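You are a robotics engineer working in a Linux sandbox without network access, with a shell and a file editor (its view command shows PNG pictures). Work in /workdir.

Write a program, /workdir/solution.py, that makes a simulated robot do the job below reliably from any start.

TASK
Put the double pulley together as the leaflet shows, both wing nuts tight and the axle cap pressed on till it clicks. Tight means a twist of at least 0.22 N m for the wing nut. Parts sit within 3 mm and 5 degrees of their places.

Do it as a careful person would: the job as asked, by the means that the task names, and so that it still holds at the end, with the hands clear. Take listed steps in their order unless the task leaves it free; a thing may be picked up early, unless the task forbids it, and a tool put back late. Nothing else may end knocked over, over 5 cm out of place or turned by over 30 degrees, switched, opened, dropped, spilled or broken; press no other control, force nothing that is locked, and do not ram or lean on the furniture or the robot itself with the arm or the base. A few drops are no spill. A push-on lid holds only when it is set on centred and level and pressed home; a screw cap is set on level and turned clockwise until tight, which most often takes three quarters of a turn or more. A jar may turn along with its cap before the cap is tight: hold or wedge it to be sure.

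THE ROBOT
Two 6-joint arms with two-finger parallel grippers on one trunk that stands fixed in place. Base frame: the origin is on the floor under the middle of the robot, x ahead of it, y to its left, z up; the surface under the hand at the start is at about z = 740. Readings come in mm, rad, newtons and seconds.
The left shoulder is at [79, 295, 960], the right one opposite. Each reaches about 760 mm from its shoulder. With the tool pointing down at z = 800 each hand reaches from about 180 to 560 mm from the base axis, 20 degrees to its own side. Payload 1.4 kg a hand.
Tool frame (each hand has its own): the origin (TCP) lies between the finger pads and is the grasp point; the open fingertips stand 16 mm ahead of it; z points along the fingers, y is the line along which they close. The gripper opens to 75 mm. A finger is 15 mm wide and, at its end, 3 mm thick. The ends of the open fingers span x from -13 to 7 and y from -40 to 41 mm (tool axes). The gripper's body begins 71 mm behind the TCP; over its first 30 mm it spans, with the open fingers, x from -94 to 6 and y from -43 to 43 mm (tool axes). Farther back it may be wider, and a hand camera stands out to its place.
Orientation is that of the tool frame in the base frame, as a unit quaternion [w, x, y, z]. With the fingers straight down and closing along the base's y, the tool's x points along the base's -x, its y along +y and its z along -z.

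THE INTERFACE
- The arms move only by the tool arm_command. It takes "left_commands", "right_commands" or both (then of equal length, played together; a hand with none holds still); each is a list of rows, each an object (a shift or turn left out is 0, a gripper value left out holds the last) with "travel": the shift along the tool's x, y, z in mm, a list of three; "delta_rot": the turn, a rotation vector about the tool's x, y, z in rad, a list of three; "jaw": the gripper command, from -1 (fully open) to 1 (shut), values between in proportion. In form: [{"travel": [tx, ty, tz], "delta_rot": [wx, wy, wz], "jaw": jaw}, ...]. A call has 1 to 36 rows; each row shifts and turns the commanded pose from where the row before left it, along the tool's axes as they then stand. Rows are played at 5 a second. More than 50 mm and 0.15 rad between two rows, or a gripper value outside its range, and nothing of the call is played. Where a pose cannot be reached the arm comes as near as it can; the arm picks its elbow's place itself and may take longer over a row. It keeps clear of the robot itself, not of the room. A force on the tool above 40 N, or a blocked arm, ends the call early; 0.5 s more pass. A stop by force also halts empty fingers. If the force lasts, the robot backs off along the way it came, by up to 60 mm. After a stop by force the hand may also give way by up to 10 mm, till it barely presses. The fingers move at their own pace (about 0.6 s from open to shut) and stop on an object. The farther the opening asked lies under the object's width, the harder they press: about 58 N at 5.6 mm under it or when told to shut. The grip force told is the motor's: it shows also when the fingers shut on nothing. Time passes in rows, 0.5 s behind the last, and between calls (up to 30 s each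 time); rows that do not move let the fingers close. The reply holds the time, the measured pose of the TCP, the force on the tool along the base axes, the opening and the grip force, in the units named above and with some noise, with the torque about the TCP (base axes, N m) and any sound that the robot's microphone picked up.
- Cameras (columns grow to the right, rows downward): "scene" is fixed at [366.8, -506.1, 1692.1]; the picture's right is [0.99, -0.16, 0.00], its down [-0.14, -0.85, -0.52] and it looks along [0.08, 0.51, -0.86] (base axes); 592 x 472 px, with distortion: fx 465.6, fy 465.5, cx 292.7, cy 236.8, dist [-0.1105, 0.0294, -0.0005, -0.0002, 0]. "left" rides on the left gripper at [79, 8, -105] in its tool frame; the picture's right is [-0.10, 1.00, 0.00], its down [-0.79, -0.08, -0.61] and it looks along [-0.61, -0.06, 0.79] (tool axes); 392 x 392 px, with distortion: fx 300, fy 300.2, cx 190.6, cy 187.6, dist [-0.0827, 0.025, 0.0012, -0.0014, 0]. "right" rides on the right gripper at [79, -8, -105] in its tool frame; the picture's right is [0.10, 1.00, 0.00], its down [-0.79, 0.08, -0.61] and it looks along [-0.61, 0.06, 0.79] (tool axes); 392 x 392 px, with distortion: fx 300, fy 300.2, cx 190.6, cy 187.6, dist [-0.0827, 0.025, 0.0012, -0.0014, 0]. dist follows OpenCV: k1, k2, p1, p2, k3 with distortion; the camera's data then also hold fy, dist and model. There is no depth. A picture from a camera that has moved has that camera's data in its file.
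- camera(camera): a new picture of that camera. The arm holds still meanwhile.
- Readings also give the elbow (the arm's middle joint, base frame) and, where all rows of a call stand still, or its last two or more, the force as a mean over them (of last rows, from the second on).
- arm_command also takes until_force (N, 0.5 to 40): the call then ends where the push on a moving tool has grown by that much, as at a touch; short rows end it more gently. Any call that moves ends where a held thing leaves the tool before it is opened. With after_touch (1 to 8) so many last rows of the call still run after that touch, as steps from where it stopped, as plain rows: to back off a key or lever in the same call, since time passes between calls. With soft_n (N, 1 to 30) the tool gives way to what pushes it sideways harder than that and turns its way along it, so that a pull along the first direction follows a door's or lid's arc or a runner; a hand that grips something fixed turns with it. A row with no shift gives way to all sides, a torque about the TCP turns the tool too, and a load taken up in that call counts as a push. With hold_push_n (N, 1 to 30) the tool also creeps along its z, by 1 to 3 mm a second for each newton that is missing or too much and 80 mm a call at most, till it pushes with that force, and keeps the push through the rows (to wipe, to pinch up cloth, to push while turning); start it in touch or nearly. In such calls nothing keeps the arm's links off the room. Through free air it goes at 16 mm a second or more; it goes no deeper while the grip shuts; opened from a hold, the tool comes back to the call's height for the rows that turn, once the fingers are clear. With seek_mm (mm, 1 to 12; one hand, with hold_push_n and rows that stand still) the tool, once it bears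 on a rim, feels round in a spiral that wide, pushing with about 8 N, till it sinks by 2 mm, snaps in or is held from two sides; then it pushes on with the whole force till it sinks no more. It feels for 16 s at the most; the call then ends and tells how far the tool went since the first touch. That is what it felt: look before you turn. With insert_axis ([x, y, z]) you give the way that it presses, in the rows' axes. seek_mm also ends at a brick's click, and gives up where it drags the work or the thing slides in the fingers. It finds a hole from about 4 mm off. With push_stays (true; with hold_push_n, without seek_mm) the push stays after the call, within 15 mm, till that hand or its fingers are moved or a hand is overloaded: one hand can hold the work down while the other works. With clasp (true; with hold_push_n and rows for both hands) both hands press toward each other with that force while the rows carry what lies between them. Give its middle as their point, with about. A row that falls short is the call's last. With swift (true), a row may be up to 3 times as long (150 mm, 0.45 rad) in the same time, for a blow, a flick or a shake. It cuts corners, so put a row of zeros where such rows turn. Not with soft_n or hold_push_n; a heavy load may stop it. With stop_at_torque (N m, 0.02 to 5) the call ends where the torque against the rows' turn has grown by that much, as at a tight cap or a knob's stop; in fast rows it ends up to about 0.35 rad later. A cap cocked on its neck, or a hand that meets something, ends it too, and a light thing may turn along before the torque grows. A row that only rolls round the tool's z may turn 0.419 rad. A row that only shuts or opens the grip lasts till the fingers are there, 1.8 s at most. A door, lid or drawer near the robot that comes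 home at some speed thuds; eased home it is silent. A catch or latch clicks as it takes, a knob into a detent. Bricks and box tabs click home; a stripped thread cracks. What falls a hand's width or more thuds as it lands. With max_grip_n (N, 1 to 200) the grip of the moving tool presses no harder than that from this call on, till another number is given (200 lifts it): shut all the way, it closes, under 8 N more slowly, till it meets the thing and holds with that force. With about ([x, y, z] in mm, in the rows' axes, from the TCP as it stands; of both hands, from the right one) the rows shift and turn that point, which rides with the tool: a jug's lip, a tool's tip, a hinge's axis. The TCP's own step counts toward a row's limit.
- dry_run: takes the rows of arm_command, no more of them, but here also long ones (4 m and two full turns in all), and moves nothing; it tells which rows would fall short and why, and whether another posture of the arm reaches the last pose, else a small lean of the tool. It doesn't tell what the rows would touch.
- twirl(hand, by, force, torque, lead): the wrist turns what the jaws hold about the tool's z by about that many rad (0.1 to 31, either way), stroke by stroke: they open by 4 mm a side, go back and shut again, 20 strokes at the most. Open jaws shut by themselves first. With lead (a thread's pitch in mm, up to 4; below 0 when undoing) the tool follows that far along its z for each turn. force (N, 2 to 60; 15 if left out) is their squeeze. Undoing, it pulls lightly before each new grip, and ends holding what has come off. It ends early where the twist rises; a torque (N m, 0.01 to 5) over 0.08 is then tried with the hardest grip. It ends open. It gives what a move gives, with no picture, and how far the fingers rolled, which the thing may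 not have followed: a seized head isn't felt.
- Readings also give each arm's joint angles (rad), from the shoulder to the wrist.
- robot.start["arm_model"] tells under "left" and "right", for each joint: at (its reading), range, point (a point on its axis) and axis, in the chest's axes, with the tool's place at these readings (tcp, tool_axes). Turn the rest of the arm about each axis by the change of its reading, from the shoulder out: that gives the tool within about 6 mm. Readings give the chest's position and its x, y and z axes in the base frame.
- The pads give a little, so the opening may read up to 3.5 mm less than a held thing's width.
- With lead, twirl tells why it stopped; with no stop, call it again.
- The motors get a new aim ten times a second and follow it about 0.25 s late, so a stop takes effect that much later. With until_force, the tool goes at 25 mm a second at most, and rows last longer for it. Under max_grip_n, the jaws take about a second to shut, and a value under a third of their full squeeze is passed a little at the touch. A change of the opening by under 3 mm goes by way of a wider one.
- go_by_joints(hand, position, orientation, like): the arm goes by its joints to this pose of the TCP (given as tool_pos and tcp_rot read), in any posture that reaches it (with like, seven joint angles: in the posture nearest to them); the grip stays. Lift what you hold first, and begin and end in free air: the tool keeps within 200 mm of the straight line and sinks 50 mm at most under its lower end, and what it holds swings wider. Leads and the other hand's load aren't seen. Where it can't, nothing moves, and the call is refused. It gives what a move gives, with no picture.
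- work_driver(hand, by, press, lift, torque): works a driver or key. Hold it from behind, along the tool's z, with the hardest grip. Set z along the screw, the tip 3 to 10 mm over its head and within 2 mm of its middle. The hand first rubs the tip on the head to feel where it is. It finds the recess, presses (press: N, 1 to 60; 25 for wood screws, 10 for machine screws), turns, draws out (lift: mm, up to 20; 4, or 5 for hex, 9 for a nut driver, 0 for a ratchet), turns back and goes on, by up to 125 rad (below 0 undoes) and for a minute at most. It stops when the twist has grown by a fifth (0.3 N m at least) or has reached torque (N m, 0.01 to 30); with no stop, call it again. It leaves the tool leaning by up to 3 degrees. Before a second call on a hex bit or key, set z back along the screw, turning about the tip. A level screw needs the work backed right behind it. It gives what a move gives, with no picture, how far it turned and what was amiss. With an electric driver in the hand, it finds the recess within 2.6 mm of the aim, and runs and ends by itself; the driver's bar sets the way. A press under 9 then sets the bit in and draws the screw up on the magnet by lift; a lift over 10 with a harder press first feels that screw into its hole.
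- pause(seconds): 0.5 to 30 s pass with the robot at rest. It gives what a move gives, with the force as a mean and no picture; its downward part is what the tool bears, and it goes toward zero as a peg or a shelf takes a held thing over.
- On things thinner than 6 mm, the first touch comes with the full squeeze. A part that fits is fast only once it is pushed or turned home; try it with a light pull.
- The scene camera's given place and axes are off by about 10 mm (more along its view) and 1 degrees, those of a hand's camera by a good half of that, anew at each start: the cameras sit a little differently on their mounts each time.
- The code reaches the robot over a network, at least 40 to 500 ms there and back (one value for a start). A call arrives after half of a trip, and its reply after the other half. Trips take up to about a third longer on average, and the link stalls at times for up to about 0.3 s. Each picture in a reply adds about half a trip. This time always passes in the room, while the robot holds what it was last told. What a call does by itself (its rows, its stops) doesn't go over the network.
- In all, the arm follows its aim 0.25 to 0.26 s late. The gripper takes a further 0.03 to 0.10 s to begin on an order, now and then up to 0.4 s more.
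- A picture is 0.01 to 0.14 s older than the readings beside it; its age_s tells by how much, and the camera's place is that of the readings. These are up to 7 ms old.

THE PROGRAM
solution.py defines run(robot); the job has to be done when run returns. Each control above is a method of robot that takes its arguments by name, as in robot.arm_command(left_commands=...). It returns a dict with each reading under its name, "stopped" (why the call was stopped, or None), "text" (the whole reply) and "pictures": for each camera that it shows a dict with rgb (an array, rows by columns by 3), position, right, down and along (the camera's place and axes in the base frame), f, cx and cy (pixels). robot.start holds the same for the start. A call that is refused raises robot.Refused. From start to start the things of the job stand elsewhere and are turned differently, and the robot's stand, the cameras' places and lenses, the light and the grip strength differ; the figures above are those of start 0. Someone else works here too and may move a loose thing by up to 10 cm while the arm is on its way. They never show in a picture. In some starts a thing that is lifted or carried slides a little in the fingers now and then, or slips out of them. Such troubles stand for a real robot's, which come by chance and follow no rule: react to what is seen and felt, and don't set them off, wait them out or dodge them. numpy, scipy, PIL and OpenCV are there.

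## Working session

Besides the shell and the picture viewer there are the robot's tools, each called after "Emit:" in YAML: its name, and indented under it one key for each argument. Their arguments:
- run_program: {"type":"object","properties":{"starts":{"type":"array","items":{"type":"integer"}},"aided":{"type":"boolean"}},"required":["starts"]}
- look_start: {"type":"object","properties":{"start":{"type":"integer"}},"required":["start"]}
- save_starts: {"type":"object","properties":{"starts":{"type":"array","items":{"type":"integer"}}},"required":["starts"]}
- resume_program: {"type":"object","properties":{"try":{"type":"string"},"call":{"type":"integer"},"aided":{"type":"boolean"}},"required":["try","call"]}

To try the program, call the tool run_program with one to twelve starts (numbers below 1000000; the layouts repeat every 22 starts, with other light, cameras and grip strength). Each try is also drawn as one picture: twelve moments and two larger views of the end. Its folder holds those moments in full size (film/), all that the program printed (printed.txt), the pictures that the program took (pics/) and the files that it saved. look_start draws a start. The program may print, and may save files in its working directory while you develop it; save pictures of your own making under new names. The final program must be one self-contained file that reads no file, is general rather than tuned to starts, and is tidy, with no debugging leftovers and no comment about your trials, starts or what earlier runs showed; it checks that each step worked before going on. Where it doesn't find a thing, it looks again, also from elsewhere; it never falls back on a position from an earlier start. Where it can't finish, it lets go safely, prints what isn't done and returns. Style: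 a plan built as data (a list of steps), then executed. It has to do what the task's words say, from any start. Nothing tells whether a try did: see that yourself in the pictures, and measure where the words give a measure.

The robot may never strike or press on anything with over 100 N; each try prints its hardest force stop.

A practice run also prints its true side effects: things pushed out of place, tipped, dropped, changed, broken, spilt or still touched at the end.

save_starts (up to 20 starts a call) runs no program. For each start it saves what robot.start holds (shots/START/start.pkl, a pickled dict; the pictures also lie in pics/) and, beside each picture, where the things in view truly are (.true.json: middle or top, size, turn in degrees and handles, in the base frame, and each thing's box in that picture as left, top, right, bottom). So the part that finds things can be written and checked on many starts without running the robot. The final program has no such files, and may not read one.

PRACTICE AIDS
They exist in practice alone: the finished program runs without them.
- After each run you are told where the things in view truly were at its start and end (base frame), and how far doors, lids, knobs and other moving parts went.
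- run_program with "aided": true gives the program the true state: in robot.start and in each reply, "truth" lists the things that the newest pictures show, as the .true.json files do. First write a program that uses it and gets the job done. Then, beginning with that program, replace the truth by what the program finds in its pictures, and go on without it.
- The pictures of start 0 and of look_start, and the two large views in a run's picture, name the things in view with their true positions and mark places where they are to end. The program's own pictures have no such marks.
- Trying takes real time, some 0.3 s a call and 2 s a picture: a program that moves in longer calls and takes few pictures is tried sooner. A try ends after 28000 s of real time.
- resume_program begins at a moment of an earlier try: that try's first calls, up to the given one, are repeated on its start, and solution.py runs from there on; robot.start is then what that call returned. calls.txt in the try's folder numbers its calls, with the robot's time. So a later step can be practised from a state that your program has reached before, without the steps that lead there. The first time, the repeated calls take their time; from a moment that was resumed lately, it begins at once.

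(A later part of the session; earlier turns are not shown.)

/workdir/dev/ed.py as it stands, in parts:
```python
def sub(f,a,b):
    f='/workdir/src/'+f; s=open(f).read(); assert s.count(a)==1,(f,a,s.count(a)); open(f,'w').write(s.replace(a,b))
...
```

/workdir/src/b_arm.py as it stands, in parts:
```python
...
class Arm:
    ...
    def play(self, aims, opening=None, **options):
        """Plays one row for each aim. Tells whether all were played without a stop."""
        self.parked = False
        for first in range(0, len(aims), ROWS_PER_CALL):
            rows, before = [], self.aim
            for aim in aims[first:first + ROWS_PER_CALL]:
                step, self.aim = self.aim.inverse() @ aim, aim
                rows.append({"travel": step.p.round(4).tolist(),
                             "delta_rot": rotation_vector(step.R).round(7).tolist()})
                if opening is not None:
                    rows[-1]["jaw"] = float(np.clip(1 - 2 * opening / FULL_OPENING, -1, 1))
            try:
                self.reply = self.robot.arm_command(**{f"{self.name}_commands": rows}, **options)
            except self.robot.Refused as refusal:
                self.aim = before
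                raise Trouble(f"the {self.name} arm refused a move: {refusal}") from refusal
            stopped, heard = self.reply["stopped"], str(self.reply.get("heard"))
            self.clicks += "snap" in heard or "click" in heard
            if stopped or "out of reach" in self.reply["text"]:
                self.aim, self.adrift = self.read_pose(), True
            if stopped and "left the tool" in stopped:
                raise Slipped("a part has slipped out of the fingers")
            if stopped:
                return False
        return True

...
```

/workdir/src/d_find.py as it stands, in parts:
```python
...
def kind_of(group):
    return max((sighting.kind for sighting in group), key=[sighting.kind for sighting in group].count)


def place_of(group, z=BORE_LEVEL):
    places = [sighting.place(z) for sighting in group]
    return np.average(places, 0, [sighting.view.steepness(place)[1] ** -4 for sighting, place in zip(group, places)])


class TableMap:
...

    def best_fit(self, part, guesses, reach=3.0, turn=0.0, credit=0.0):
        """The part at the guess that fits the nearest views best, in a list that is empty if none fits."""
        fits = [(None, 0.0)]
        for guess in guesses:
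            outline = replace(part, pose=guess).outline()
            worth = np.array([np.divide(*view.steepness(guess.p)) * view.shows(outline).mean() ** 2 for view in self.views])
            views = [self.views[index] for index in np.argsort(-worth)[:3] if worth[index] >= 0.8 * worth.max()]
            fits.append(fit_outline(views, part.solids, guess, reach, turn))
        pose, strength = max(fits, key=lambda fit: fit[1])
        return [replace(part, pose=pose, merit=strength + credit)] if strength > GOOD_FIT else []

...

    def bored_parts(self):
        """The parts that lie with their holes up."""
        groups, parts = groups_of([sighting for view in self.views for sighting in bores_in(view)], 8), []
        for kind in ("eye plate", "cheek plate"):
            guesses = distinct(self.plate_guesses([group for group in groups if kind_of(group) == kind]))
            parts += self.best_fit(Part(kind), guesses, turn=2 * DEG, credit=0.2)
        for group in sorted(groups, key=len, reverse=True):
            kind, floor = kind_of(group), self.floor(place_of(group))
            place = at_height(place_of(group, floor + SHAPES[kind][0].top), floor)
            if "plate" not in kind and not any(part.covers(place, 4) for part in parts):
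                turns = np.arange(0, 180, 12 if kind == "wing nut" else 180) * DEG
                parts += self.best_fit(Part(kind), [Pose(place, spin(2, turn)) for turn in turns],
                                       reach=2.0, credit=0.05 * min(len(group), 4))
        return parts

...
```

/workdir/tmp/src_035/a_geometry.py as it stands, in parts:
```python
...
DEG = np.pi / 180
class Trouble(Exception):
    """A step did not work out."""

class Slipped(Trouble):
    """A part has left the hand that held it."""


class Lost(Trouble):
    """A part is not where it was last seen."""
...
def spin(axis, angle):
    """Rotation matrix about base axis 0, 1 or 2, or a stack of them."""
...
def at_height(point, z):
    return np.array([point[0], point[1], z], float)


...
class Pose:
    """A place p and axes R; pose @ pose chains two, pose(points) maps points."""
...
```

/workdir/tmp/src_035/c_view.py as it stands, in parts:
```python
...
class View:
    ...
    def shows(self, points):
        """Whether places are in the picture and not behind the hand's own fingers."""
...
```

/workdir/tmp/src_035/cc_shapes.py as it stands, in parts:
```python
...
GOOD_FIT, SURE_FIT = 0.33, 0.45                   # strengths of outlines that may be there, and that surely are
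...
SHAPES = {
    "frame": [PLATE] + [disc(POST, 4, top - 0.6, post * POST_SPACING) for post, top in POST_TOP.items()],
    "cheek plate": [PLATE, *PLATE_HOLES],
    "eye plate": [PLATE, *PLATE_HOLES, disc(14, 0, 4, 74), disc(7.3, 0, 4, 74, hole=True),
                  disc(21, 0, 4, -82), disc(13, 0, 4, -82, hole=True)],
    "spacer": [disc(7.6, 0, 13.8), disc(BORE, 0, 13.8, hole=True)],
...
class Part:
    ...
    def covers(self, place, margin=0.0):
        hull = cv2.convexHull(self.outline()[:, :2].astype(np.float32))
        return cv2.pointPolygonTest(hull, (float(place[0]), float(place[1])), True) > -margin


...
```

```bash
cd /workdir; cat src/g_handle.py
```

```text
# --------------------------------------------------------------------------- handling parts

WORK_SPOT, WORK_HALF = np.array([300.0, 0.0, TABLE]), np.array([58.0, 132.0])
HOVER = 32.0                    # height over a grasp from which the part is looked at
LOOK_LEVEL = 72.0               # of the fingertips when the hand looks at the pulley
TAP_OFFSETS = [np.zeros(3)] * 2 + [1.8 * direction(2.4 * count) for count in range(5)]
PLATE_LEAD = 0.9                # by which a plate gets ahead of the hand as it is set on, for it droops

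# Each hand's views of the table: swing toward the middle, distance from the arm's base,
# height, turn of the camera toward the middle, and lean of the fingers.
SURVEY = [
    (-50, 320, 860, 45, 0), (-30, 440, 900, 85, 0), (-20, 540, 860, 85, 20), (-10, 500, 860, 85, 20),
    (0, 500, 860, 85, 20), (10, 540, 860, 85, 20), (30, 540, 900, 85, 20), (40, 380, 900, 85, 0),
    (10, 380, 900, 85, 0), (-10, 320, 900, 85, 0), (-20, 220, 900, 0, 0), (-20, 440, 900, 0, 38),
    (-10, 540, 900, 0, 38), (10, 540, 900, 0, 38), (15, 400, 900, 0, 0), (50, 330, 890, 0, 0),
    (40, 260, 900, -45, 0), (30, 380, 860, -85, 0), (20, 540, 860, -85, 20), (-20, 500, 900, -85, 20),
    (0, 320, 900, -85, 0), (-30, 320, 900, -85, 0),
]


def turned(part, pose, degrees):
    """The poses to try for a part; a wing nut may be turned either way by up to so many degrees."""
    turns = range(-degrees, degrees + 1, 12) if part.kind == "wing nut" else [0]
    return [pose @ Pose(np.zeros(3), spin(2, turn * DEG)) for turn in turns]


def best_outline(view, part, guesses, reach, rise=0.0, covers=()):
    turn = 0.0 if part.kind in ("spacer", "wheel", "cap") else 6 * DEG
    return max((fit_outline([view], part.solids, guess, reach, turn, rise, covers) for guess in guesses), key=lambda fit: fit[1])


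def in_work_area(points, margin=0.0):
    return (np.abs(points - WORK_SPOT)[..., :2] < WORK_HALF + margin).all(-1)


class Handling:
    """The two arms, what is known of the table, and the skills to shift parts on it."""

    def __init__(self, robot):
        self.arms = [Arm(robot, name) for name in ("left", "right")]
        self.pulley, self.loose, self.trays = Part("frame"), [], []
        self.wanted = Counter(KIT)          # the parts that are still to be fitted
        self.snags, self.duds = [], []      # where the fingers met something, and where they found nothing
        self.carried = None                 # the part that is being carried, and its grasp
        self.seat = None                    # the place on the frame to which the present step has brought a part
        self.surveys = 0

    def other(self, arm):
        return self.arms[arm is self.arms[0]]

    def obstacles(self, *but):
        return np.concatenate([part.outline() for part in [self.pulley, *self.loose] if part not in but]
                              + [tray.rim() for tray in self.trays] + self.snags + [np.zeros((1, 3))])

    def survey(self):
        """Looks over the whole table, each time from somewhat other places, and finds what is on it."""
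        views, stagger = [], 5 * np.sin(2.4 * self.surveys)
        for arm in self.arms:
            self.other(arm).park()
            arm.rise()
            for swing, out, height, turn, lean in SURVEY:
                swing, turn = -arm.side * DEG * np.array([swing + stagger, turn])
                arm.go(Pose(at_height(arm.base.p + out * direction(swing), height), attitude(swing + turn, lean * DEG, swing)),
                       opening=FULL_OPENING)
                views.append(arm.look())
        if not self.surveys:
            calibrate(self.arms, views)
        self.surveys += 1
        table = TableMap(views)
        found, self.loose = table.parts(self.pulley)
        self.trays, self.snags = table.trays, []
        if not found:
            raise Lost("the frame is nowhere to be seen")
        self.pulley = found[0]

    def stock(self, kind):
        """The surest loose parts of a kind, as many as are wanted."""

        def doubt(part):
            return 0.3 * sum(apart(part.pose.p, dud) < 15 for dud in self.duds) - part.merit

        return sorted((part for part in self.loose if part.kind == kind), key=doubt)[:self.wanted[kind]]

    def choose(self, kind):
        if not self.stock(kind):
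            raise Lost(f"no {kind} is to be seen")
        return min(self.stock(kind), key=lambda part: apart(part.pose.p, self.pulley.pose.p) + 1000 * (part.merit < SURE_FIT))

    # Picking up and putting down

    def refit(self, view, part, covers=(), rise=0.0):
        """Corrects a part's pose from a view, searching farther round it if the outline is faint."""

        def fit(guesses, reach):
            return best_outline(view, part, guesses, reach, rise, covers)

        def shown(pose):
            return view.shows(replace(part, pose=pose).outline()).mean()

        pose, strength = fit(turned(part, part.pose, 84), 5)
        if strength < SURE_FIT:
            places = [part.pose + [x, y, 0] for x, y in product(range(-14, 15, 7), repeat=2)]
            guesses = [guess for place in places if shown(place) >= 0.8 * shown(part.pose) for guess in turned(part, place, 84)]
            other, better = fit([fit(guesses, 4)[0]], 2)
            if better > strength + 0.05:
                pose, strength = other, better
        if strength < GOOD_FIT:
            raise Lost(f"the {part.kind} is not where it was")
        part.pose = pose

    def refit_pulley(self, view, pulley, covers=()):
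        pulley.pose = pulley.pose.standing(TABLE)
        self.refit(view, pulley, covers, rise=1.5)

    def refit_held(self, view, part, grasp):
        """Sees how far a part has slid or turned between the fingers."""
        grasp.centre()
        part.pose, strength = best_outline(view, part, turned(part, view.tool @ grasp.held, 24), (5, 1), 2.0 * (grasp.tip != 0))
        if strength < GOOD_FIT:
            raise Lost(f"the {part.kind} does not lie well in the fingers")
        grasp.held = view.tool.inverse() @ part.pose

    def pick_up(self, part, grasp):
        """Closes the fingers on a part. Tells whether they hold it; if not, the grasp needs a second thought."""
        arm, planned = grasp.arm, part.pose
        self.other(arm).park()
        arm.fly(grasp.tool_for(planned) + HOVER * UP, grasp.opening)
        self.refit(arm.look(), part)
        if apart(part.pose.p, planned.p) > 10 or abs(wrapped(part.pose.yaw - planned.yaw)) > 15 * DEG:
            return False
        goal = grasp.tool_for(part.pose)
        on_floor = part.pose.p[2] + grasp.tip < TRAY_FLOOR + 2
        for height in (16, 6 - min(grasp.tip, 0)) if on_floor else (16, 7, 2, 0):
            arm.steer(goal + height * UP)
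        if apart(arm.pose.p, goal.p) > 2.5:
            arm.steer(goal, level=True)
        for again in range(3 * on_floor):
            if not again or arm.pose.p[2] > goal.p[2] + 4 - min(grasp.tip, 0):
                arm.touch_down(16)
        short, tips = arm.pose.p[2] - goal.p[2], arm.pose([[0, side * (grasp.opening / 2 + 2), TIP] for side in (-1, 1)])
        if short < 6.5 - min(grasp.tip, 0):
            arm.set_jaws(0)
            if arm.opening < grasp.width - 4:
                raise Lost(f"the fingers did not close on the {part.kind}")
            if arm.opening < grasp.width + 0.3 or part.kind == "wing nut" and grasp.makeshift:
                self.carried, grasp.held = (part, grasp), arm.pose.inverse() @ (part.pose + short * UP * (grasp.tip == 0))
                grasp.centre()
                return True
            arm.set_jaws(max(grasp.opening, arm.opening + RELEASE))
        self.snags.append(tips)
        return False

    def let_go(self, arm):
        held, self.carried = arm.opening, None
        arm.set_jaws(held + RELEASE + 1)
        if arm.opening < held + RELEASE / 3:
            raise Trouble(f"the {arm.name} hand's fingers are hemmed in")
        arm.shift(HOVER * UP, travel=12)

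    def put_down(self, part, grasp, pose):
        arm, goal = grasp.arm, grasp.tool_for(pose)
        arm.fly(goal + 25 * UP)
        arm.steer(goal + (7 - min(grasp.tip, 0)) * UP)
        arm.touch_down(20)
        part.pose = (arm.pose @ grasp.held).standing(pose.p[2])
        arm.shift(4 * UP)
        self.let_go(arm)

    def free_spots(self, part, near, margin):
        """Places on the bare table with room for a part, the one nearest to a place first."""
        spots = np.array([(x, y, TABLE) for x in range(250, 520, 20) for y in range(-420, 421, 20)])
        room = spatial.cKDTree(self.obstacles(part)[:, :2]).query(spots[:, :2])[0]
        taken = [tray.holds(spots) for tray in self.trays] + [in_work_area(spots, margin - 15), room < margin]
        spots = spots[~np.any(taken, 0)]
        return spots[np.argsort(apart(spots, near))]

    def bring_near(self, part, grasp):
        """Sets a held part down where the same hand can take it again from straight above."""
        arm, obstacles = grasp.arm, self.obstacles(part)
        size = apart(part.outline(), part.pose.p).max()
        for margin in (30, 20, 12):
            for spot in self.free_spots(part, arm.base.p + 380 * direction(-0.3 * arm.side), size + margin):
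                ahead = arm.bearing_of(spot) - grasp.tool_for(Pose(spot)).heading
                for turn in (0, 20, -20, 40, -40, 60, -60) if 230 < apart(spot, arm.base.p) < 440 else ():
                    pose = Pose(spot, spin(2, ahead + turn * DEG))
                    if grasp.cost_at(pose, obstacles) < 0.1:
                        return self.put_down(part, grasp, pose)
        raise Trouble(f"there is no room to set the {part.kind} down")

    def take(self, part, makeshift=False):
        """Picks a part up. Unless a makeshift grasp will do, it is brought nearer first if need be."""
        try:
            for _ in range(8):
                found = grasps(self.arms, part, self.obstacles(part))
                if not found:
                    raise Trouble(f"the {part.kind} is out of reach")
                if self.pick_up(part, found[0]):
                    if makeshift or not found[0].makeshift:
                        return found[0]
                    self.bring_near(part, found[0])
            raise Trouble(f"no good hold was found on the {part.kind}")
        except Trouble:
            self.duds.append(part.pose.p)
            raise

    def free_hands(self):
        """Sets down what is still carried, lets go of all else and lifts both hands."""
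        for _ in range(3):
            try:
                if self.carried and self.carried[1].arm.opening > 2:
                    self.bring_near(*self.carried)
                self.carried = None
                for arm in self.arms:
                    if not arm.parked:
                        arm.relax()
                        arm.set_jaws(arm.opening + RELEASE)
                        arm.rise()
                return
            except Trouble as trouble:
                print(f"While freeing the hands: {trouble}.")

    # Fitting parts

    def seat_turn(self, part, grasp, post, level):
        """How a held part is best turned against the frame for the hand to set it on a post."""
        spot, outline = np.array([post * POST_SPACING, 0, level + 2]), self.pulley.outline()
        obstacles = np.r_[self.obstacles(part, self.pulley), outline[apart(outline, self.pulley.pose(spot)) > POST + 1]]

        def cost(turn):
            pose = self.pulley.pose @ Pose(spot, spin(2, turn))
            return 3 * grasp.cost_at(pose, obstacles) + 0.3 * abs(grasp.tool_for(pose).R[:, 0] @ self.pulley.pose.R[:, 0])

        return min(np.arange(0, 360, 180 if "plate" in part.kind else 10) * DEG, key=cost)

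    def line_up(self, part, grasp, over, offset):
        """Steers a held part by sight till it hangs just over the posts; over(gap) is the tool's pose for that."""
        arm, blind = grasp.arm, "plate" in part.kind

        def measure():
            view = arm.look()
            self.refit_held(view, part, grasp)
            self.refit_pulley(view, self.pulley, [(part.solids, part.pose)])

        if blind:
            aside = over(0).R[:, 1] * np.sign(over(0).R[0, 1])
            for distance in (82, 70):       # the way back takes up the joints' play
                arm.steer(over(18) + distance * at_height(aside, 0), travel=25)
            measure()
            offset = offset + PLATE_LEAD * at_height(over(0).R[:, 0], 0)
            arm.steer(over(16) + offset, travel=25)
        else:
            arm.steer(over(12) + offset)
            measure()
        arm.steer(over(6) + offset)
        arm.steer(over(2.5) + offset)
        for _ in range(3):
            if not blind:
                measure()
            if apart(arm.pose.p, over(0).p + offset) < 0.8:
                break
            arm.steer(over(2.5) + offset, level=True)

    def find_post(self, part, grasp, seat, top):
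        """Taps a held part on a post till it slides on."""
        arm = grasp.arm

        def over(gap):
            return grasp.tool_for(self.pulley.pose @ Pose(at_height(seat.p, top + gap), seat.R))

        def gap():
            return arm.pose.p[2] - over(0).p[2]

        self.seat = seat
        arm.fly(over(26))
        for offset in TAP_OFFSETS:
            self.line_up(part, grasp, over, offset)
            arm.shift(-(gap() + 8) * UP, travel=2.5)
            missed_by = gap()
            if missed_by > -3:
                arm.feel_round()
            if gap() <= -3:
                self.carried = None
                if missed_by > -3:          # the frame may have been drawn along
                    arm.steer(over(gap()), travel=4, level=True)
                return
            if grasp.tip == 0:
                sight = grasp.held.p - arm.true_mount.p
                grasp.held.p += sight * missed_by / sight[2]
            arm.shift(20 * UP)
            arm.renew_aim()
        raise Trouble(f"the {part.kind} does not go onto its post")

    def slide_down(self, arm, goal):
        """Lowers a part along its post as far as it goes, and rocks it where it catches."""
        for count in range(6):
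            axes = rotation(2.5 * DEG * direction(2.4 * count) * (count > 0)) @ goal.R
            free, height = arm.lag(), np.inf
            while goal.p[2] + 2.5 < arm.pose.p[2] < height - 2:
                height = arm.pose.p[2]
                arm.steer(Pose(at_height(goal.p, max(height - 9, goal.p[2])), axes), travel=4)
            if arm.pose.p[2] < goal.p[2] + 4:
                return
            arm.shift((arm.lag() - free) * UP)

    def on_post(self, post, level=0.0):
        return self.pulley.pose([post * POST_SPACING, 0, level])

    def upright(self, post, level):
        """The pose of a hand that looks straight ahead, with its fingertips at a level about a post."""
        return Pose(self.on_post(post, level + TIP), attitude(0.0))

    def hover(self, post, opening):
        """Brings the nearer hand over a post, ready to look at it, and parks the other."""
        arm = min(self.arms, key=lambda arm: apart(self.on_post(post), arm.base.p))
        self.other(arm).park()
        arm.fly(self.upright(post, LOOK_LEVEL), opening)
        return arm

    def may_be_on(self, kind):
        """Whether an earlier go at the present step took a part to the frame that is no longer lying about."""
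        return self.seat is not None and sum(part.merit > SURE_FIT for part in self.stock(kind)) < self.wanted[kind]

    def sits(self, arm, kind, least):
        """Looks whether a part sits on its seat, and counts it to the pulley if so."""
        solids = [solid.moved(self.seat.p[0], self.seat.p[2], self.seat.R[0, 0] < 0) for solid in SHAPES[kind]]
        view, whole = arm.look(), replace(self.pulley, fitted=self.pulley.fitted + solids)
        try:
            self.refit_pulley(view, whole)
        except Lost:
            return False
        if fit_outline([view], solids, whole.pose, 0.6, covers=[(whole.solids, whole.pose)])[1] < least:
            return False
        self.pulley = whole
        return True

    def slip_on(self, kind, post, level):
        """Slips a part down a post, or a plate down all three, onto what is there already."""
        if not (self.may_be_on(kind) and self.sits(self.hover(post, FULL_OPENING), kind, 0.42)):
            part = self.choose(kind)
            grasp = self.take(part)
            seat = Pose([post * POST_SPACING, 0, level], spin(2, self.seat_turn(part, grasp, post, level)))
            self.find_post(part, grasp, seat, POST_TOP[1 if "plate" in kind else post])
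            self.slide_down(grasp.arm, grasp.tool_for(self.pulley.pose @ seat) + 2 * UP)
            self.let_go(grasp.arm)
            self.loose.remove(part)
            if not self.sits(grasp.arm, kind, GOOD_FIT):
                raise Lost(f"the {kind} does not sit in its place")
        self.wanted[kind] -= 1

    def clear_work_area(self):
        """Shifts aside the parts that lie where the frame is to stand."""
        for kind in KIT:
            for part in self.stock(kind):
                if in_work_area(part.outline()).any():
                    self.bring_near(part, self.take(part, makeshift=True))

    def set_out_frame(self):
        """Stands the frame crosswise between the arms."""
        self.clear_work_area()
        frame = self.pulley
        for _ in range(3):
            obstacles = self.obstacles(frame)
            options = [(grasp, Pose(WORK_SPOT, spin(2, turn * np.pi / 2)))
                       for grasp in grasps(self.arms, frame, obstacles)[:150] for turn in (1, -1)]
            if not options:
                raise Trouble("the frame is out of reach")
            grasp, pose = min(options, key=lambda option: option[0].cost + option[0].cost_at(option[1], obstacles))
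            if self.pick_up(frame, grasp):
                break
        else:
            raise Trouble("no good hold was found on the frame")
        self.put_down(frame, grasp, pose)
        self.refit_pulley(grasp.arm.look(), frame)
        if apart(frame.pose.p, pose.p) > 20 or abs(wrapped(frame.pose.yaw - pose.yaw)) > 20 * DEG:
            raise Trouble("the frame did not come to stand where it should")
```

```bash
cd /workdir; cat src/h_fasten.py src/i_plan.py; cat dev/b6.py; cat dev/w4.py; cat dev/ld.py
```

```text
# --------------------------------------------------------------------------- nuts and cap

STACK_TOP = 40.0                # level of the cheek plate's face over the frame's underside
NUT_START, CAP_START = 47.0, 42.0       # levels of a nut and of the cap when they are just set on
SEATED, TIGHT = 0.12, 0.28      # N m, beyond what the wrist reads while the nut runs freely
WING_ROOM = 52.0                # opening at which the fingers pass round the wings


class Assembly(Handling):
    """Adds the skills that fasten the pulley."""

    def see_nut(self, arm, post):
        """The level of the nut on a post and the bearing of its wings, or None if it has no nut."""
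        view = arm.look()
        self.refit_pulley(view, self.pulley)

        def fit(level, wings):
            return fit_outline([view], SHAPES["wing nut"], Pose(self.on_post(post, level), spin(2, wings)), 0.5, 6 * DEG)

        guesses = product(np.arange(STACK_TOP, NUT_START + 1), np.arange(0, 180, 12) * DEG)
        level, wings = max(guesses, key=lambda guess: fit(*guess)[1])
        pose, strength = fit(level, wings)
        _, _, red, yellow = tones(view.colours(pose([6 * AROUND + SHAPES["wing nut"][0].top * UP])))
        bare_plate = np.mean(red - yellow.clip(0) > 0.2) > 0.42
        return (level, pose.yaw) if strength > GOOD_FIT and not bare_plate else None

    def start_nut(self, post):
        """Sets a wing nut on a post and turns it into the thread."""
        if not (self.may_be_on("wing nut") and self.see_nut(self.hover(post, WING_ROOM), post)):
            part = self.choose("wing nut")
            grasp = self.take(part)
            arm = grasp.arm
            turn = arm.bearing_of(self.on_post(post)) + 70 * DEG - grasp.tool_for(self.pulley.pose).heading
            self.find_post(part, grasp, Pose([post * POST_SPACING, 0, NUT_START], spin(2, turn)), POST_TOP[post])
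            start = arm.aimed
            arm.move([arm.as_read(Pose(start.p, spin(2, -angle) @ start.R)) for angle in np.linspace(0, 150, 20)[1:] * DEG])
            arm.shift(4 * UP)
            self.let_go(arm)
            self.loose.remove(part)
            if not self.see_nut(arm, post):
                raise Lost("the wing nut is not on its post")
        self.wanted["wing nut"] -= 1

    def hold_ring(self, arm, end):
        """Nips the eye plate's ring at one end, leaning well out of the other hand's way, and straightens the pulley."""
        ring = max(self.pulley.fitted, key=lambda solid: end * solid.circles[:, 0].mean() * (not solid.hole))
        (x, radius), inward = ring.circles[0], self.pulley.pose.yaw + (np.pi if end > 0 else 0)
        tips, obstacles = self.pulley.pose([x + end, 0, ring.bottom - 6]), self.obstacles(self.pulley)
        poses = [Pose(tips, attitude(inward, lean * DEG)) @ Pose([0, 0, -TIP]) for lean in (51, 49, 47)]
        pose = min(poses, key=lambda pose: grasp_cost(arm, pose, 2 * radius, 2 * radius + 20, obstacles))
        arm.fly(pose + 40 * UP, 2 * radius + 20)
        for height in (12, 0):
            arm.steer(pose + height * UP)
        arm.set_jaws(0)
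        if abs(arm.opening - 2 * radius + 1) > 3:
            raise Lost("the fingers did not close on the eye plate's ring")
        now = self.pulley.pose
        straight = Pose(at_height(WORK_SPOT, now.p[2]), spin(2, np.sign(now.yaw) * np.pi / 2))
        if apart(now(np.outer([-1, 1], [POST_SPACING, 0, 0])), straight(np.outer([-1, 1], [POST_SPACING, 0, 0]))).max() > 10:
            held = arm.pose.inverse() @ now
            arm.steer(straight @ held.inverse(), travel=4)
            arm.relax()
            self.pulley.pose = (arm.pose @ held).standing(TABLE)

    def wring(self, arm, ahead, idle):
        """Turns a gripped nut on in small steps, till it is tight or the wrist is at its end. Gives the twist."""
        arm.set_jaws(0)
        twists = [0.0, 0.0]
        while np.median(twists[-3:]) < TIGHT and wrapped(arm.pose.heading - ahead) > -100 * DEG and len(twists) < 50:
            arm.shift(np.zeros(3), turn=-np.interp(twists[-1] - TIGHT, [-0.1, 0, 0.1], [6, 3, 1]) * DEG * UP)
            twists.append(arm.torque - idle)
        arm.relax()
        return np.median(twists[-3:])

    def run_down(self, arm, post, level, wings):
        """Turns a nut clockwise, half a turn for each grip, till it is tight. The fingertips first feel for the plate."""
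        arm.steer(self.upright(post, STACK_TOP + 7))
        if not arm.touch_down(16):
            raise Lost("the fingers do not find the cheek plate")
        height = arm.pose.p[2] + 5.5
        centre = at_height(self.on_post(post), height)
        arm.steer(Pose(centre, attitude(0.0)))
        ahead, twist, idling = arm.bearing_of(centre), SEATED * (level < STACK_TOP + 3), [0.06]
        start = ahead + 10 * DEG + wrapped(wings - ahead - 10 * DEG, np.pi)
        for _ in range(20):
            arm.twist(Pose(centre, attitude(start)), WING_ROOM, 0.42)
            centre[2] += 0.7 * (height - arm.pose.p[2])
            if twist < SEATED and arm.twist(Pose(centre, attitude(ahead - 90 * DEG)), 0, 0.3, stop_at_torque=0.33):
                idling.append(arm.torque)
            else:
                twist = self.wring(arm, ahead, max(np.median(idling), 0.04))
            if arm.opening < GRIPS["wing nut"].width - 4:
                raise Lost("the fingers did not close on the wing nut")
            if twist >= TIGHT:
                return
            start = min(wrapped(arm.pose.heading - ahead), -70 * DEG) + ahead + np.pi
        raise Trouble("the wing nut does not get tight")

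    def tighten(self, post):
        """Screws a wing nut down and tight while the other hand holds the pulley."""
        if self.wanted["wing nut"]:
            self.start_nut(post)
        arm = self.hover(post, WING_ROOM)
        holder = self.other(arm)
        self.refit_pulley(arm.look(), self.pulley)
        arm.shift(12 * UP)
        self.hold_ring(holder, -post)
        arm.steer(self.upright(post, LOOK_LEVEL))
        seen = self.see_nut(arm, post)
        if not seen:
            self.wanted["wing nut"], self.seat = 1, None
            raise Lost("the wing nut has come off its post")
        self.run_down(arm, post, *seen)
        arm.set_jaws(WING_ROOM)
        arm.shift(HOVER * UP, travel=12)
        holder.relax()
        holder.set_jaws(holder.opening + 20)
        holder.shift(-25 * holder.pose.R[:, 2])
        holder.park()
        seen = self.see_nut(arm, post)
        if not seen or seen[0] > STACK_TOP + 2:
            raise Trouble("the wing nut is not down on the plate")

    def set_cap(self):
        for arm in self.arms:
            arm.clicks = 0
        self.slip_on("cap", 0, CAP_START)

    def press_cap(self):
        """Grips the cap, which sits on the axle, with the fingertips clear of the plate and presses till it clicks."""
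        arm = self.hover(0, GRIPS["cap"].width + 18)
        self.refit_pulley(arm.look(), self.pulley)
        for level in (17, 6):
            arm.steer(self.upright(0, STACK_TOP + level))
        arm.set_jaws(0)
        if abs(arm.opening - GRIPS["cap"].width + 1) > 3:
            raise Lost("the fingers did not close on the cap")
        arm.press(45)
        arm.set_jaws(GRIPS["cap"].width + RELEASE)
        arm.shift(HOVER * UP, travel=12)
        if not any(arm.clicks for arm in self.arms):
            raise Trouble("the cap did not click")
        self.refit_pulley(arm.look(), self.pulley)


# --------------------------------------------------------------------------- the plan

@dataclass(frozen=True)
class Step:
    text: str
    skill: callable
    arguments: tuple = ()


PLAN = [
    Step("stand the frame between the arms", Assembly.set_out_frame),
    Step("put a lower spacer on the first post", Assembly.slip_on, ("spacer", -1, 4)),
    Step("put a lower spacer on the second post", Assembly.slip_on, ("spacer", 1, 4)),
    Step("put the lower wheel on the axle", Assembly.slip_on, ("wheel", 0, 4)),
    Step("lay the eye plate on", Assembly.slip_on, ("eye plate", 0, 18)),
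    Step("put an upper spacer on the first post", Assembly.slip_on, ("spacer", -1, 22)),
    Step("put an upper spacer on the second post", Assembly.slip_on, ("spacer", 1, 22)),
    Step("put the upper wheel on the axle", Assembly.slip_on, ("wheel", 0, 22)),
    Step("lay the cheek plate on", Assembly.slip_on, ("cheek plate", 0, 36)),
    Step("start a wing nut on the first post", Assembly.start_nut, (-1,)),
    Step("start a wing nut on the second post", Assembly.start_nut, (1,)),
    Step("tighten the first wing nut", Assembly.tighten, (-1,)),
    Step("tighten the second wing nut", Assembly.tighten, (1,)),
    Step("set the cap on the axle", Assembly.set_cap),
    Step("press the cap till it clicks", Assembly.press_cap),
]
ATTEMPTS = 5


def carry_out(job, step):
    """Does one step. After any trouble the hands are freed and the table is surveyed anew for the next go."""
    job.seat = None
    for attempt in range(ATTEMPTS):
        try:
            if attempt or not job.surveys:
                job.survey()
            step.skill(job, *step.arguments)
            return True
        except Trouble as trouble:
            print(f"Trying to {step.text}: {trouble}.")
            job.free_hands()
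    return False


def run(robot):
    job, steps = Assembly(robot), list(PLAN)
    while steps and carry_out(job, steps[0]):
        steps.pop(0)
    try:
        for arm in job.arms:
            arm.park()
    except Trouble as trouble:
        print(f"While withdrawing: {trouble}.")
    if steps:
        print("Not done: " + "; ".join(step.text for step in steps) + ".")
    else:
        print("The pulley is put together, its wing nuts are tight and its cap has clicked.")
exec(open('/workdir/dev/ld.py').read())
cv2.setNumThreads(1)
ALL=sorted(os.path.basename(p) for p in glob.glob('runs/019_start*')+glob.glob('runs/023_start*')+glob.glob('runs/035_start*'))
for run in ALL[int(sys.argv[1])::int(sys.argv[2])]:
    arms,V,_=loadviews(run); job=loadjob(f'{run}/ck_90.pkl')
    for a,b in zip(arms.values(),job.arms): a.set_errors(b.scores); a.wood=b.wood
    V=V[:44]
    for v in V: v.relocate()
    T=TableMap(V); G=groups_of([s for v in V for s in bores_in(v)],8); plates=[p for p in job.loose if 'plate' in p.kind]
    W,O=[],[]
    for g in G:
        fl=T.floor(place_of(g)); p=at_height(place_of(g,fl+12.6),fl)
        if any(q.covers(p,4) for q in plates): continue
        GOOD_FIT=0; f=T.best_fit(Part('wheel'),[Pose(p)],2.0)
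        (W if kind_of(g)=='wheel' else O).append((round(f[0].merit,2) if f else 0,kind_of(g)[:3],len(g)))
    print(run,'W',[w[0] for w in W],'others',sorted(O)[::-1][:2],flush=True)
exec(open('/workdir/dev/s8.py').read().split("if __name__")[0])
ALL=RUNS+sorted(os.path.basename(p) for p in glob.glob('runs/01[389]_start*')+glob.glob('runs/02[3-9]_start*'))
cnt=Counter()
for run in ALL[int(sys.argv[1])::2]:
    if len(sys.argv)>2 and not run.startswith(sys.argv[2]): continue
    arms,V,truth=surveyed(run); V=V[:44]; M=marks(truth)
    for v in V:
        for b in bores_in(v):
            k=[k for k,p in M if apart(b.place(p[2]),p)<7]; cnt[(k[0] if k else 'none',b.kind)]+=1
    found,loose=TableMap(V).parts(Part('frame')); o=[]
    for kind,n in KIT.items():
        P=sorted((p for p in loose if p.kind==kind),key=lambda p:-p.merit)
        ok=[any(KIND.get(t['name'])==kind and apart(truepose(t).p,p.pose.p)<6 for t in truth) for p in P]
        if ok[:n]!=[True]*n or any(p.merit>0.4 for p in P[n:]) or P[n-1].merit<SURE_FIT: o.append((kind,[(k,round(p.merit,2)) for k,p in zip(ok,P)]))
    if o or not found: print(run,len(found),o,flush=True)
print(sorted(cnt.items()))
import sys,glob,pickle,json,os
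sys.path.insert(0,'/workdir/dev')
for _f in sorted(glob.glob('/workdir/src/*.py')): exec(compile(open(_f).read(),_f,'exec'))
from mont import montage
np.set_printoptions(precision=2,suppress=True,linewidth=220)
def readlog(run):
    L=[]
    with open(f'/workdir/runs/{run}/log.pkl','rb') as f:
        while True:
            try: L.append(pickle.load(f))
            except EOFError: return L
class Fake:
    def __init__(s,start): s.start=start
    def camera(s,camera): return s.next
def loadviews(run):
    L=readlog(run); r=Fake(L[0][2]); arms={n:Arm(r,n) for n in('left','right')}; V=[]; truth=list(L[0][2].get('truth',[]))
    for i,(n,k,x) in enumerate(L[1:]):
        for t in x.get('truth',[]):
            if not any(u['name']==t['name'] and u['centre']==t['centre'] for u in truth): truth.append(t)
        if n=='camera':
            if k['camera']=='scene': continue
            r.next=x; v=arms[k['camera']].look(); v.call=i+1; v.truth=x.get('truth'); V.append(v)
        elif 'left_tool_pos' in x:
            for a in arms.values(): a.reply=x
    for a in arms.values():
        W=[v for v in V if v.arm is a]
        if W: a.wood=wood_colour(W)
    return arms,V,truth
def marks(truth):
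    M=[]
    for t in truth:
        c=np.array(t['centre']); foot,top=t['foot_top_z']; u=direction(t['yaw']*DEG); n=t['name']
        if n=='brass spacer': M.append(('spacer',at_height(c,top)))
        if n=='pulley wheel': M.append(('wheel',at_height(c,top)))
        if n=='wing nut': M.append(('nut',at_height(c,foot+11)))
        if n=='axle cap': M.append(('cap',at_height(c,top)))
        if n=='cheek plate': M+=[('cheek',at_height(c+s*u,top)) for s in(-50,0,50)]
        if n=='eye plate': M+=[('eye',at_height(c+(s+7.5)*u,top)) for s in(-50,0,50)]+[('ring',at_height(c+81.5*u,top))]
    return M
RUNS=[os.path.basename(p) for p in sorted(glob.glob('/workdir/runs/007_*'))]
def calibrated(run):
    arms,V,truth=loadviews(run); sc,off=pickle.load(open('/workdir/tmp/scores.pkl','rb'))[run]
    for a,s in zip(arms.values(),sc): a.set_errors(s)
    for v in V: v.relocate()
    return arms,V,truth
def rgbat(v,P): return v.sample(P)
def overlay(v,solids,pose,covers=(),k=3,pad=14,col=(0,255,0)):
    P,N=visible_edges(v,solids,pose,covers); uv=v.pixels(P); lo=np.maximum(uv.min(0)-pad,0).astype(int); hi=np.minimum(uv.max(0)+pad,392).astype(int)
    im=cv2.resize(v.rgb[lo[1]:hi[1],lo[0]:hi[0]],None,fx=k,fy=k,interpolation=cv2.INTER_CUBIC)
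    for u in (uv-lo+.5)*k-.5: cv2.circle(im,(int(u[0]*16),int(u[1]*16)),14,col,-1,cv2.LINE_AA,4)
    return im
KIND={'pulley frame':'frame','brass spacer':'spacer','pulley wheel':'wheel','axle cap':'cap','wing nut':'wing nut','eye plate':'eye plate','cheek plate':'cheek plate'}
def truepose(t):
    p=Pose(at_height(t['centre'],t['foot_top_z'][0]),spin(2,t['yaw']*DEG))
    return p@Pose([7.5,0,0]) if t['name']=='eye plate' else p
def caseview(c):
    r=Fake(c['reply']); a=Arm(r,c['arm']); a.set_errors(c['scores']); a.wood=c['wood']; r.next={'pictures':{c['arm']:c['pic']}}; return a.look()
def loadjob(path):
    run=path.split('/')[0]; L=readlog(run); job=Assembly(Fake(L[0][2])); d=pickle.load(open('/workdir/runs/'+path,'rb'))
    job.pulley,*job.loose=[Part(k,Pose(p,R),[Solid(*x) for x in f],m) for k,p,R,f,m in d['parts']]; job.trays=[Tray(Pose(p,R)) for p,R in d['trays']]
    for a,(sc,p,R,b,pk,w) in zip(job.arms,d['arms']): a.set_errors(sc); a.wood=w
    return job
```

```bash
cd /workdir; cat > tmp/e.py <<'EOF'
exec(open('/workdir/dev/ed.py').read())
sub('d_find.py','''    def best_fit(self, part, guesses, reach=3.0, turn=0.0, credit=0.0):''','''    def best_fit(self, part, guesses, reach=3.0, turn=0.0, credit=0.0, least=GOOD_FIT):''')
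sub('d_find.py','''if strength > GOOD_FIT else []''','''if strength > least else []''')
sub('d_find.py','''    def bored_parts(self):
        """The parts that lie with their holes up."""
''','''    def part_round(self, group, kind, least=GOOD_FIT):
        """Tries a kind of part with one hole round the hole that a group of sightings shows."""
        floor = self.floor(place_of(group))
        place = at_height(place_of(group, floor + SHAPES[kind][0].top), floor)
        guesses = [Pose(place, spin(2, turn * DEG)) for turn in range(0, 180, 12 if kind == "wing nut" else 180)]
        return self.best_fit(Part(kind), guesses, reach=2.0, credit=0.05 * min(len(group), 4), least=least)

    def bored_parts(self):
        """The parts that lie with their holes up. A clear outline makes a wheel, whatever its colour."""
''')
sub('d_find.py','''            kind, floor = kind_of(group), self.floor(place_of(group))
            place = at_height(place_of(group, floor + SHAPES[kind][0].top), floor)
            if "plate" not in kind and not any(part.covers(place, 4) for part in parts):
                turns = np.arange(0, 180, 12 if kind == "wing nut" else 180) * DEG
                parts += self.best_fit(Part(kind), [Pose(place, spin(2, turn)) for turn in turns],
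                                       reach=2.0, credit=0.05 * min(len(group), 4))
''','''            if not any(part.covers(place_of(group), 4) for part in parts):
                found = self.part_round(group, "wheel", SURE_FIT - 0.03)
                parts += found if found or "plate" in kind_of(group) else self.part_round(group, kind_of(group))
''')
sub('a_geometry.py','''class Slipped(Trouble):
    """A part has left the hand that held it."""


''','')
sub('b_arm.py','raise Slipped(','raise Trouble(')
EOF
python tmp/e.py; grep -n "Lost" src/*.py | grep -v "raise Lost"; grep -n "Slipped" dev/*.py | head; cat dev/s8.py | head -30; nproc
```

```text
src/a_geometry.py:26:class Lost(Trouble):
src/g_handle.py:331:        except Lost:
exec(open('/workdir/dev/ld.py').read())
def surveyed(run):
    if run.startswith('007'): return calibrated(run)
    arms,V,truth=loadviews(run); V=V[:44]; d=pickle.load(open(sorted(glob.glob(f'runs/{run}/ck_*.pkl'),key=lambda f:int(f.split('_')[-1][:-4]))[0],'rb'))
    for a,x in zip(arms.values(),d['arms']): a.set_errors(x[0]); a.wood=x[5]
    for v in V: v.relocate()
    return arms,V,truth
if __name__=='__main__':
  for run in (RUNS+['013_start2','013_start4','013_start7','013_start9'])[int(sys.argv[1])::2]:
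    arms,V,truth=surveyed(run); T=TableMap(V); parts=[Part(KIND[t['name']],truepose(t)) for t in truth if t['name'] in KIND and t['name']!='axle cap']
    cap=[t['centre'] for t in truth if t['name']=='axle cap'][0]; out=[]
    around = np.percentile([np.roll(T.light, o, (0, 1)) for o in ring_offsets(9)], 30, axis=0); L=cv2.GaussianBlur(T.light,(0,0),2)
    for i,g in enumerate(T.cap_guesses(parts)[:14]):
        at=tuple(((g.p-T.grid[0,0])[:2]/2).round().astype(int)); 
        worth=np.array([np.divide(*v.steepness(g.p))*v.shows(Part('cap',g).outline()).mean()**2 for v in V]); p,s=fit_outline([V[worth.argmax()]],SHAPES['cap'],g,4)
        if apart(g.p,cap)<10 or s>0.4: out.append(f"{'*' if apart(g.p,cap)<10 else ''}#{i} {g.p[:2].astype(int)} d{around[at]-L[at]:.2f} L{L[at]:.1f} s{s:.2f}")
    print(run,*out,sep=' | ',flush=True)
2
```

```bash
cd /workdir; sed -i "s#glob.glob('runs/02\[3-9\]_start\*'))#glob.glob('runs/02[3-9]_start*')+glob.glob('runs/035_start*'))#" dev/w4.py; ls runs | awk -F_ '{print $1}' | uniq -c | tr '\n' ' '; (OMP_NUM_THREADS=1 timeout 560 python dev/w4.py 0 035 > tmp/w4a.txt 2>&1 &  OMP_NUM_THREADS=1 timeout 560 python dev/w4.py 1 035 > tmp/w4b.txt 2>&1; wait); cat tmp/w4a.txt tmp/w4b.txt
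```

```text
      1 003       1 004       3 005       1 006      12 007       1 008       1 009       1 010       1 011       3 012       4 013       1 014       1 015       1 016       1 017      12 018      12 019       1 020       1 021       1 022      12 023       1 024       1 025       1 026       1 027       1 028       1 029       1 030       1 031       1 032       1 033       1 034      12 035 035_start62 1 [('spacer', [(False, np.float64(0.9)), (False, np.float64(0.8)), (False, np.float64(0.77)), (False, np.float64(0.75))]), ('wheel', [(False, np.float64(0.95)), (False, np.float64(0.77))]), ('eye plate', [(False, np.float64(0.8))]), ('cheek plate', [(False, np.float64(0.98))]), ('wing nut', [(False, np.float64(0.69)), (False, np.float64(0.63))]), ('cap', [(False, np.float64(0.45)), (False, np.float64(0.44)), (False, np.float64(0.24)), (False, np.float64(0.17))])]
035_start64 1 [('spacer', [(False, np.float64(0.89)), (False, np.float64(0.88)), (False, np.float64(0.83)), (False, np.float64(0.82))]), ('wheel', [(False, np.float64(0.79)), (False, np.float64(0.73))]), ('eye plate', [(False, np.float64(0.74))]), ('cheek plate', [(False, np.float64(0.78))]), ('wing nut', [(False, np.float64(0.66)), (False, np.float64(0.63))]), ('cap', [(False, np.float64(0.64)), (False, np.float64(0.31)), (False, np.float64(0.27)), (False, np.float64(0.15))])]
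035_start66 1 [('spacer', [(False, np.float64(0.93)), (False, np.float64(0.85)), (False, np.float64(0.79)), (False, np.float64(0.74))]), ('wheel', [(False, np.float64(0.96)), (False, np.float64(0.88))]), ('eye plate', [(False, np.float64(0.78))]), ('cheek plate', [(False, np.float64(0.85))]), ('wing nut', [(False, np.float64(0.66)), (False, np.float64(0.65))]), ('cap', [(False, np.float64(0.57)), (False, np.float64(0.23)), (False, np.float64(0.11))])]
035_start68 1 [('spacer', [(False, np.float64(0.92)), (False, np.float64(0.8)), (False, np.float64(0.79)), (False, np.float64(0.78))]), ('wheel', [(False, np.float64(0.91)), (False, np.float64(0.88))]), ('eye plate', [(False, np.float64(0.69))]), ('cheek plate', [(False, np.float64(0.85))]), ('wing nut', [(False, np.float64(0.69)), (False, np.float64(0.66)), (False, np.float64(0.41))]), ('cap', [(False, np.float64(0.88)), (False, np.float64(0.4)), (False, np.float64(0.15))])]
035_start70 1 [('spacer', [(False, np.float64(0.96)), (False, np.float64(0.85)), (False, np.float64(0.83)), (False, np.float64(0.82))]), ('wheel', [(False, np.float64(0.91)), (False, np.float64(0.87))]), ('eye plate', [(False, np.float64(0.81))]), ('cheek plate', [(False, np.float64(0.94))]), ('wing nut', [(False, np.float64(0.65)), (False, np.float64(0.58))]), ('cap', [(False, np.float64(0.54)), (False, np.float64(0.23)), (False, np.float64(0.21)), (False, np.float64(0.17))])]
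035_start72 1 [('spacer', [(False, np.float64(0.89)), (False, np.float64(0.87)), (False, np.float64(0.83)), (False, np.float64(0.82))]), ('wheel', [(False, np.float64(0.93)), (False, np.float64(0.91))]), ('eye plate', [(False, np.float64(0.8))]), ('cheek plate', [(False, np.float64(0.96))]), ('wing nut', [(False, np.float64(0.72)), (False, np.float64(0.7))]), ('cap', [(False, np.float64(0.6)), (False, np.float64(0.2)), (False, np.float64(0.12)), (False, np.float64(0.08))])]
[(('none', 'cheek plate'), 60), (('none', 'eye plate'), 83), (('none', 'spacer'), 115), (('none', 'wheel'), 60), (('none', 'wing nut'), 64)]
035_start63 1 [('spacer', [(False, np.float64(0.84)), (False, np.float64(0.82)), (False, np.float64(0.81)), (False, np.float64(0.77))]), ('wheel', [(False, np.float64(0.94)), (False, np.float64(0.74))]), ('eye plate', [(False, np.float64(0.86))]), ('cheek plate', [(False, np.float64(0.9))]), ('wing nut', [(False, np.float64(0.64)), (False, np.float64(0.59))]), ('cap', [(False, np.float64(0.57)), (False, np.float64(0.15)), (False, np.float64(0.1))])]
035_start65 1 [('spacer', [(False, np.float64(0.77)), (False, np.float64(0.73)), (False, np.float64(0.72)), (False, np.float64(0.71))]), ('wheel', [(False, np.float64(0.87)), (False, np.float64(0.83))]), ('eye plate', [(False, np.float64(0.88))]), ('cheek plate', [(False, np.float64(0.95))]), ('wing nut', [(False, np.float64(0.67)), (False, np.float64(0.63))]), ('cap', [(False, np.float64(0.6)), (False, np.float64(0.18)), (False, np.float64(0.16)), (False, np.float64(0.1))])]
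035_start67 1 [('spacer', [(False, np.float64(0.88)), (False, np.float64(0.87)), (False, np.float64(0.75)), (False, np.float64(0.71))]), ('wheel', [(False, np.float64(0.92)), (False, np.float64(0.88))]), ('eye plate', [(False, np.float64(0.85))]), ('cheek plate', [(False, np.float64(0.96))]), ('wing nut', [(False, np.float64(0.68)), (False, np.float64(0.63))]), ('cap', [(False, np.float64(0.92)), (False, np.float64(0.24)), (False, np.float64(0.23))])]
035_start69 1 [('spacer', [(False, np.float64(0.87)), (False, np.float64(0.85)), (False, np.float64(0.84)), (False, np.float64(0.8))]), ('wheel', [(False, np.float64(0.92)), (False, np.float64(0.89))]), ('eye plate', [(False, np.float64(0.88))]), ('cheek plate', [(False, np.float64(0.88))]), ('wing nut', [(False, np.float64(0.71)), (False, np.float64(0.66)), (False, np.float64(0.4))]), ('cap', [(False, np.float64(0.75)), (False, np.float64(0.24)), (False, np.float64(0.12))])]
035_start71 1 [('spacer', [(False, np.float64(0.92)), (False, np.float64(0.89)), (False, np.float64(0.84)), (False, np.float64(0.8))]), ('wheel', [(False, np.float64(1.01)), (False, np.float64(0.83))]), ('eye plate', [(False, np.float64(0.82))]), ('cheek plate', [(False, np.float64(0.87))]), ('wing nut', [(False, np.float64(0.69)), (False, np.float64(0.66))]), ('cap', [(False, np.float64(0.79)), (False, np.float64(0.16)), (False, np.float64(0.15))])]
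035_start73 1 [('spacer', [(False, np.float64(0.89)), (False, np.float64(0.86)), (False, np.float64(0.8)), (False, np.float64(0.72))]), ('wheel', [(False, np.float64(0.84)), (False, np.float64(0.64))]), ('eye plate', [(False, np.float64(0.89))]), ('cheek plate', [(False, np.float64(0.93))]), ('wing nut', [(False, np.float64(0.57)), (False, np.float64(0.5))]), ('cap', [(False, np.float64(0.71)), (False, np.float64(0.13)), (False, np.float64(0.1))])]
[(('none', 'cheek plate'), 64), (('none', 'eye plate'), 87), (('none', 'spacer'), 128), (('none', 'wheel'), 56), (('none', 'wing nut'), 59)]
```

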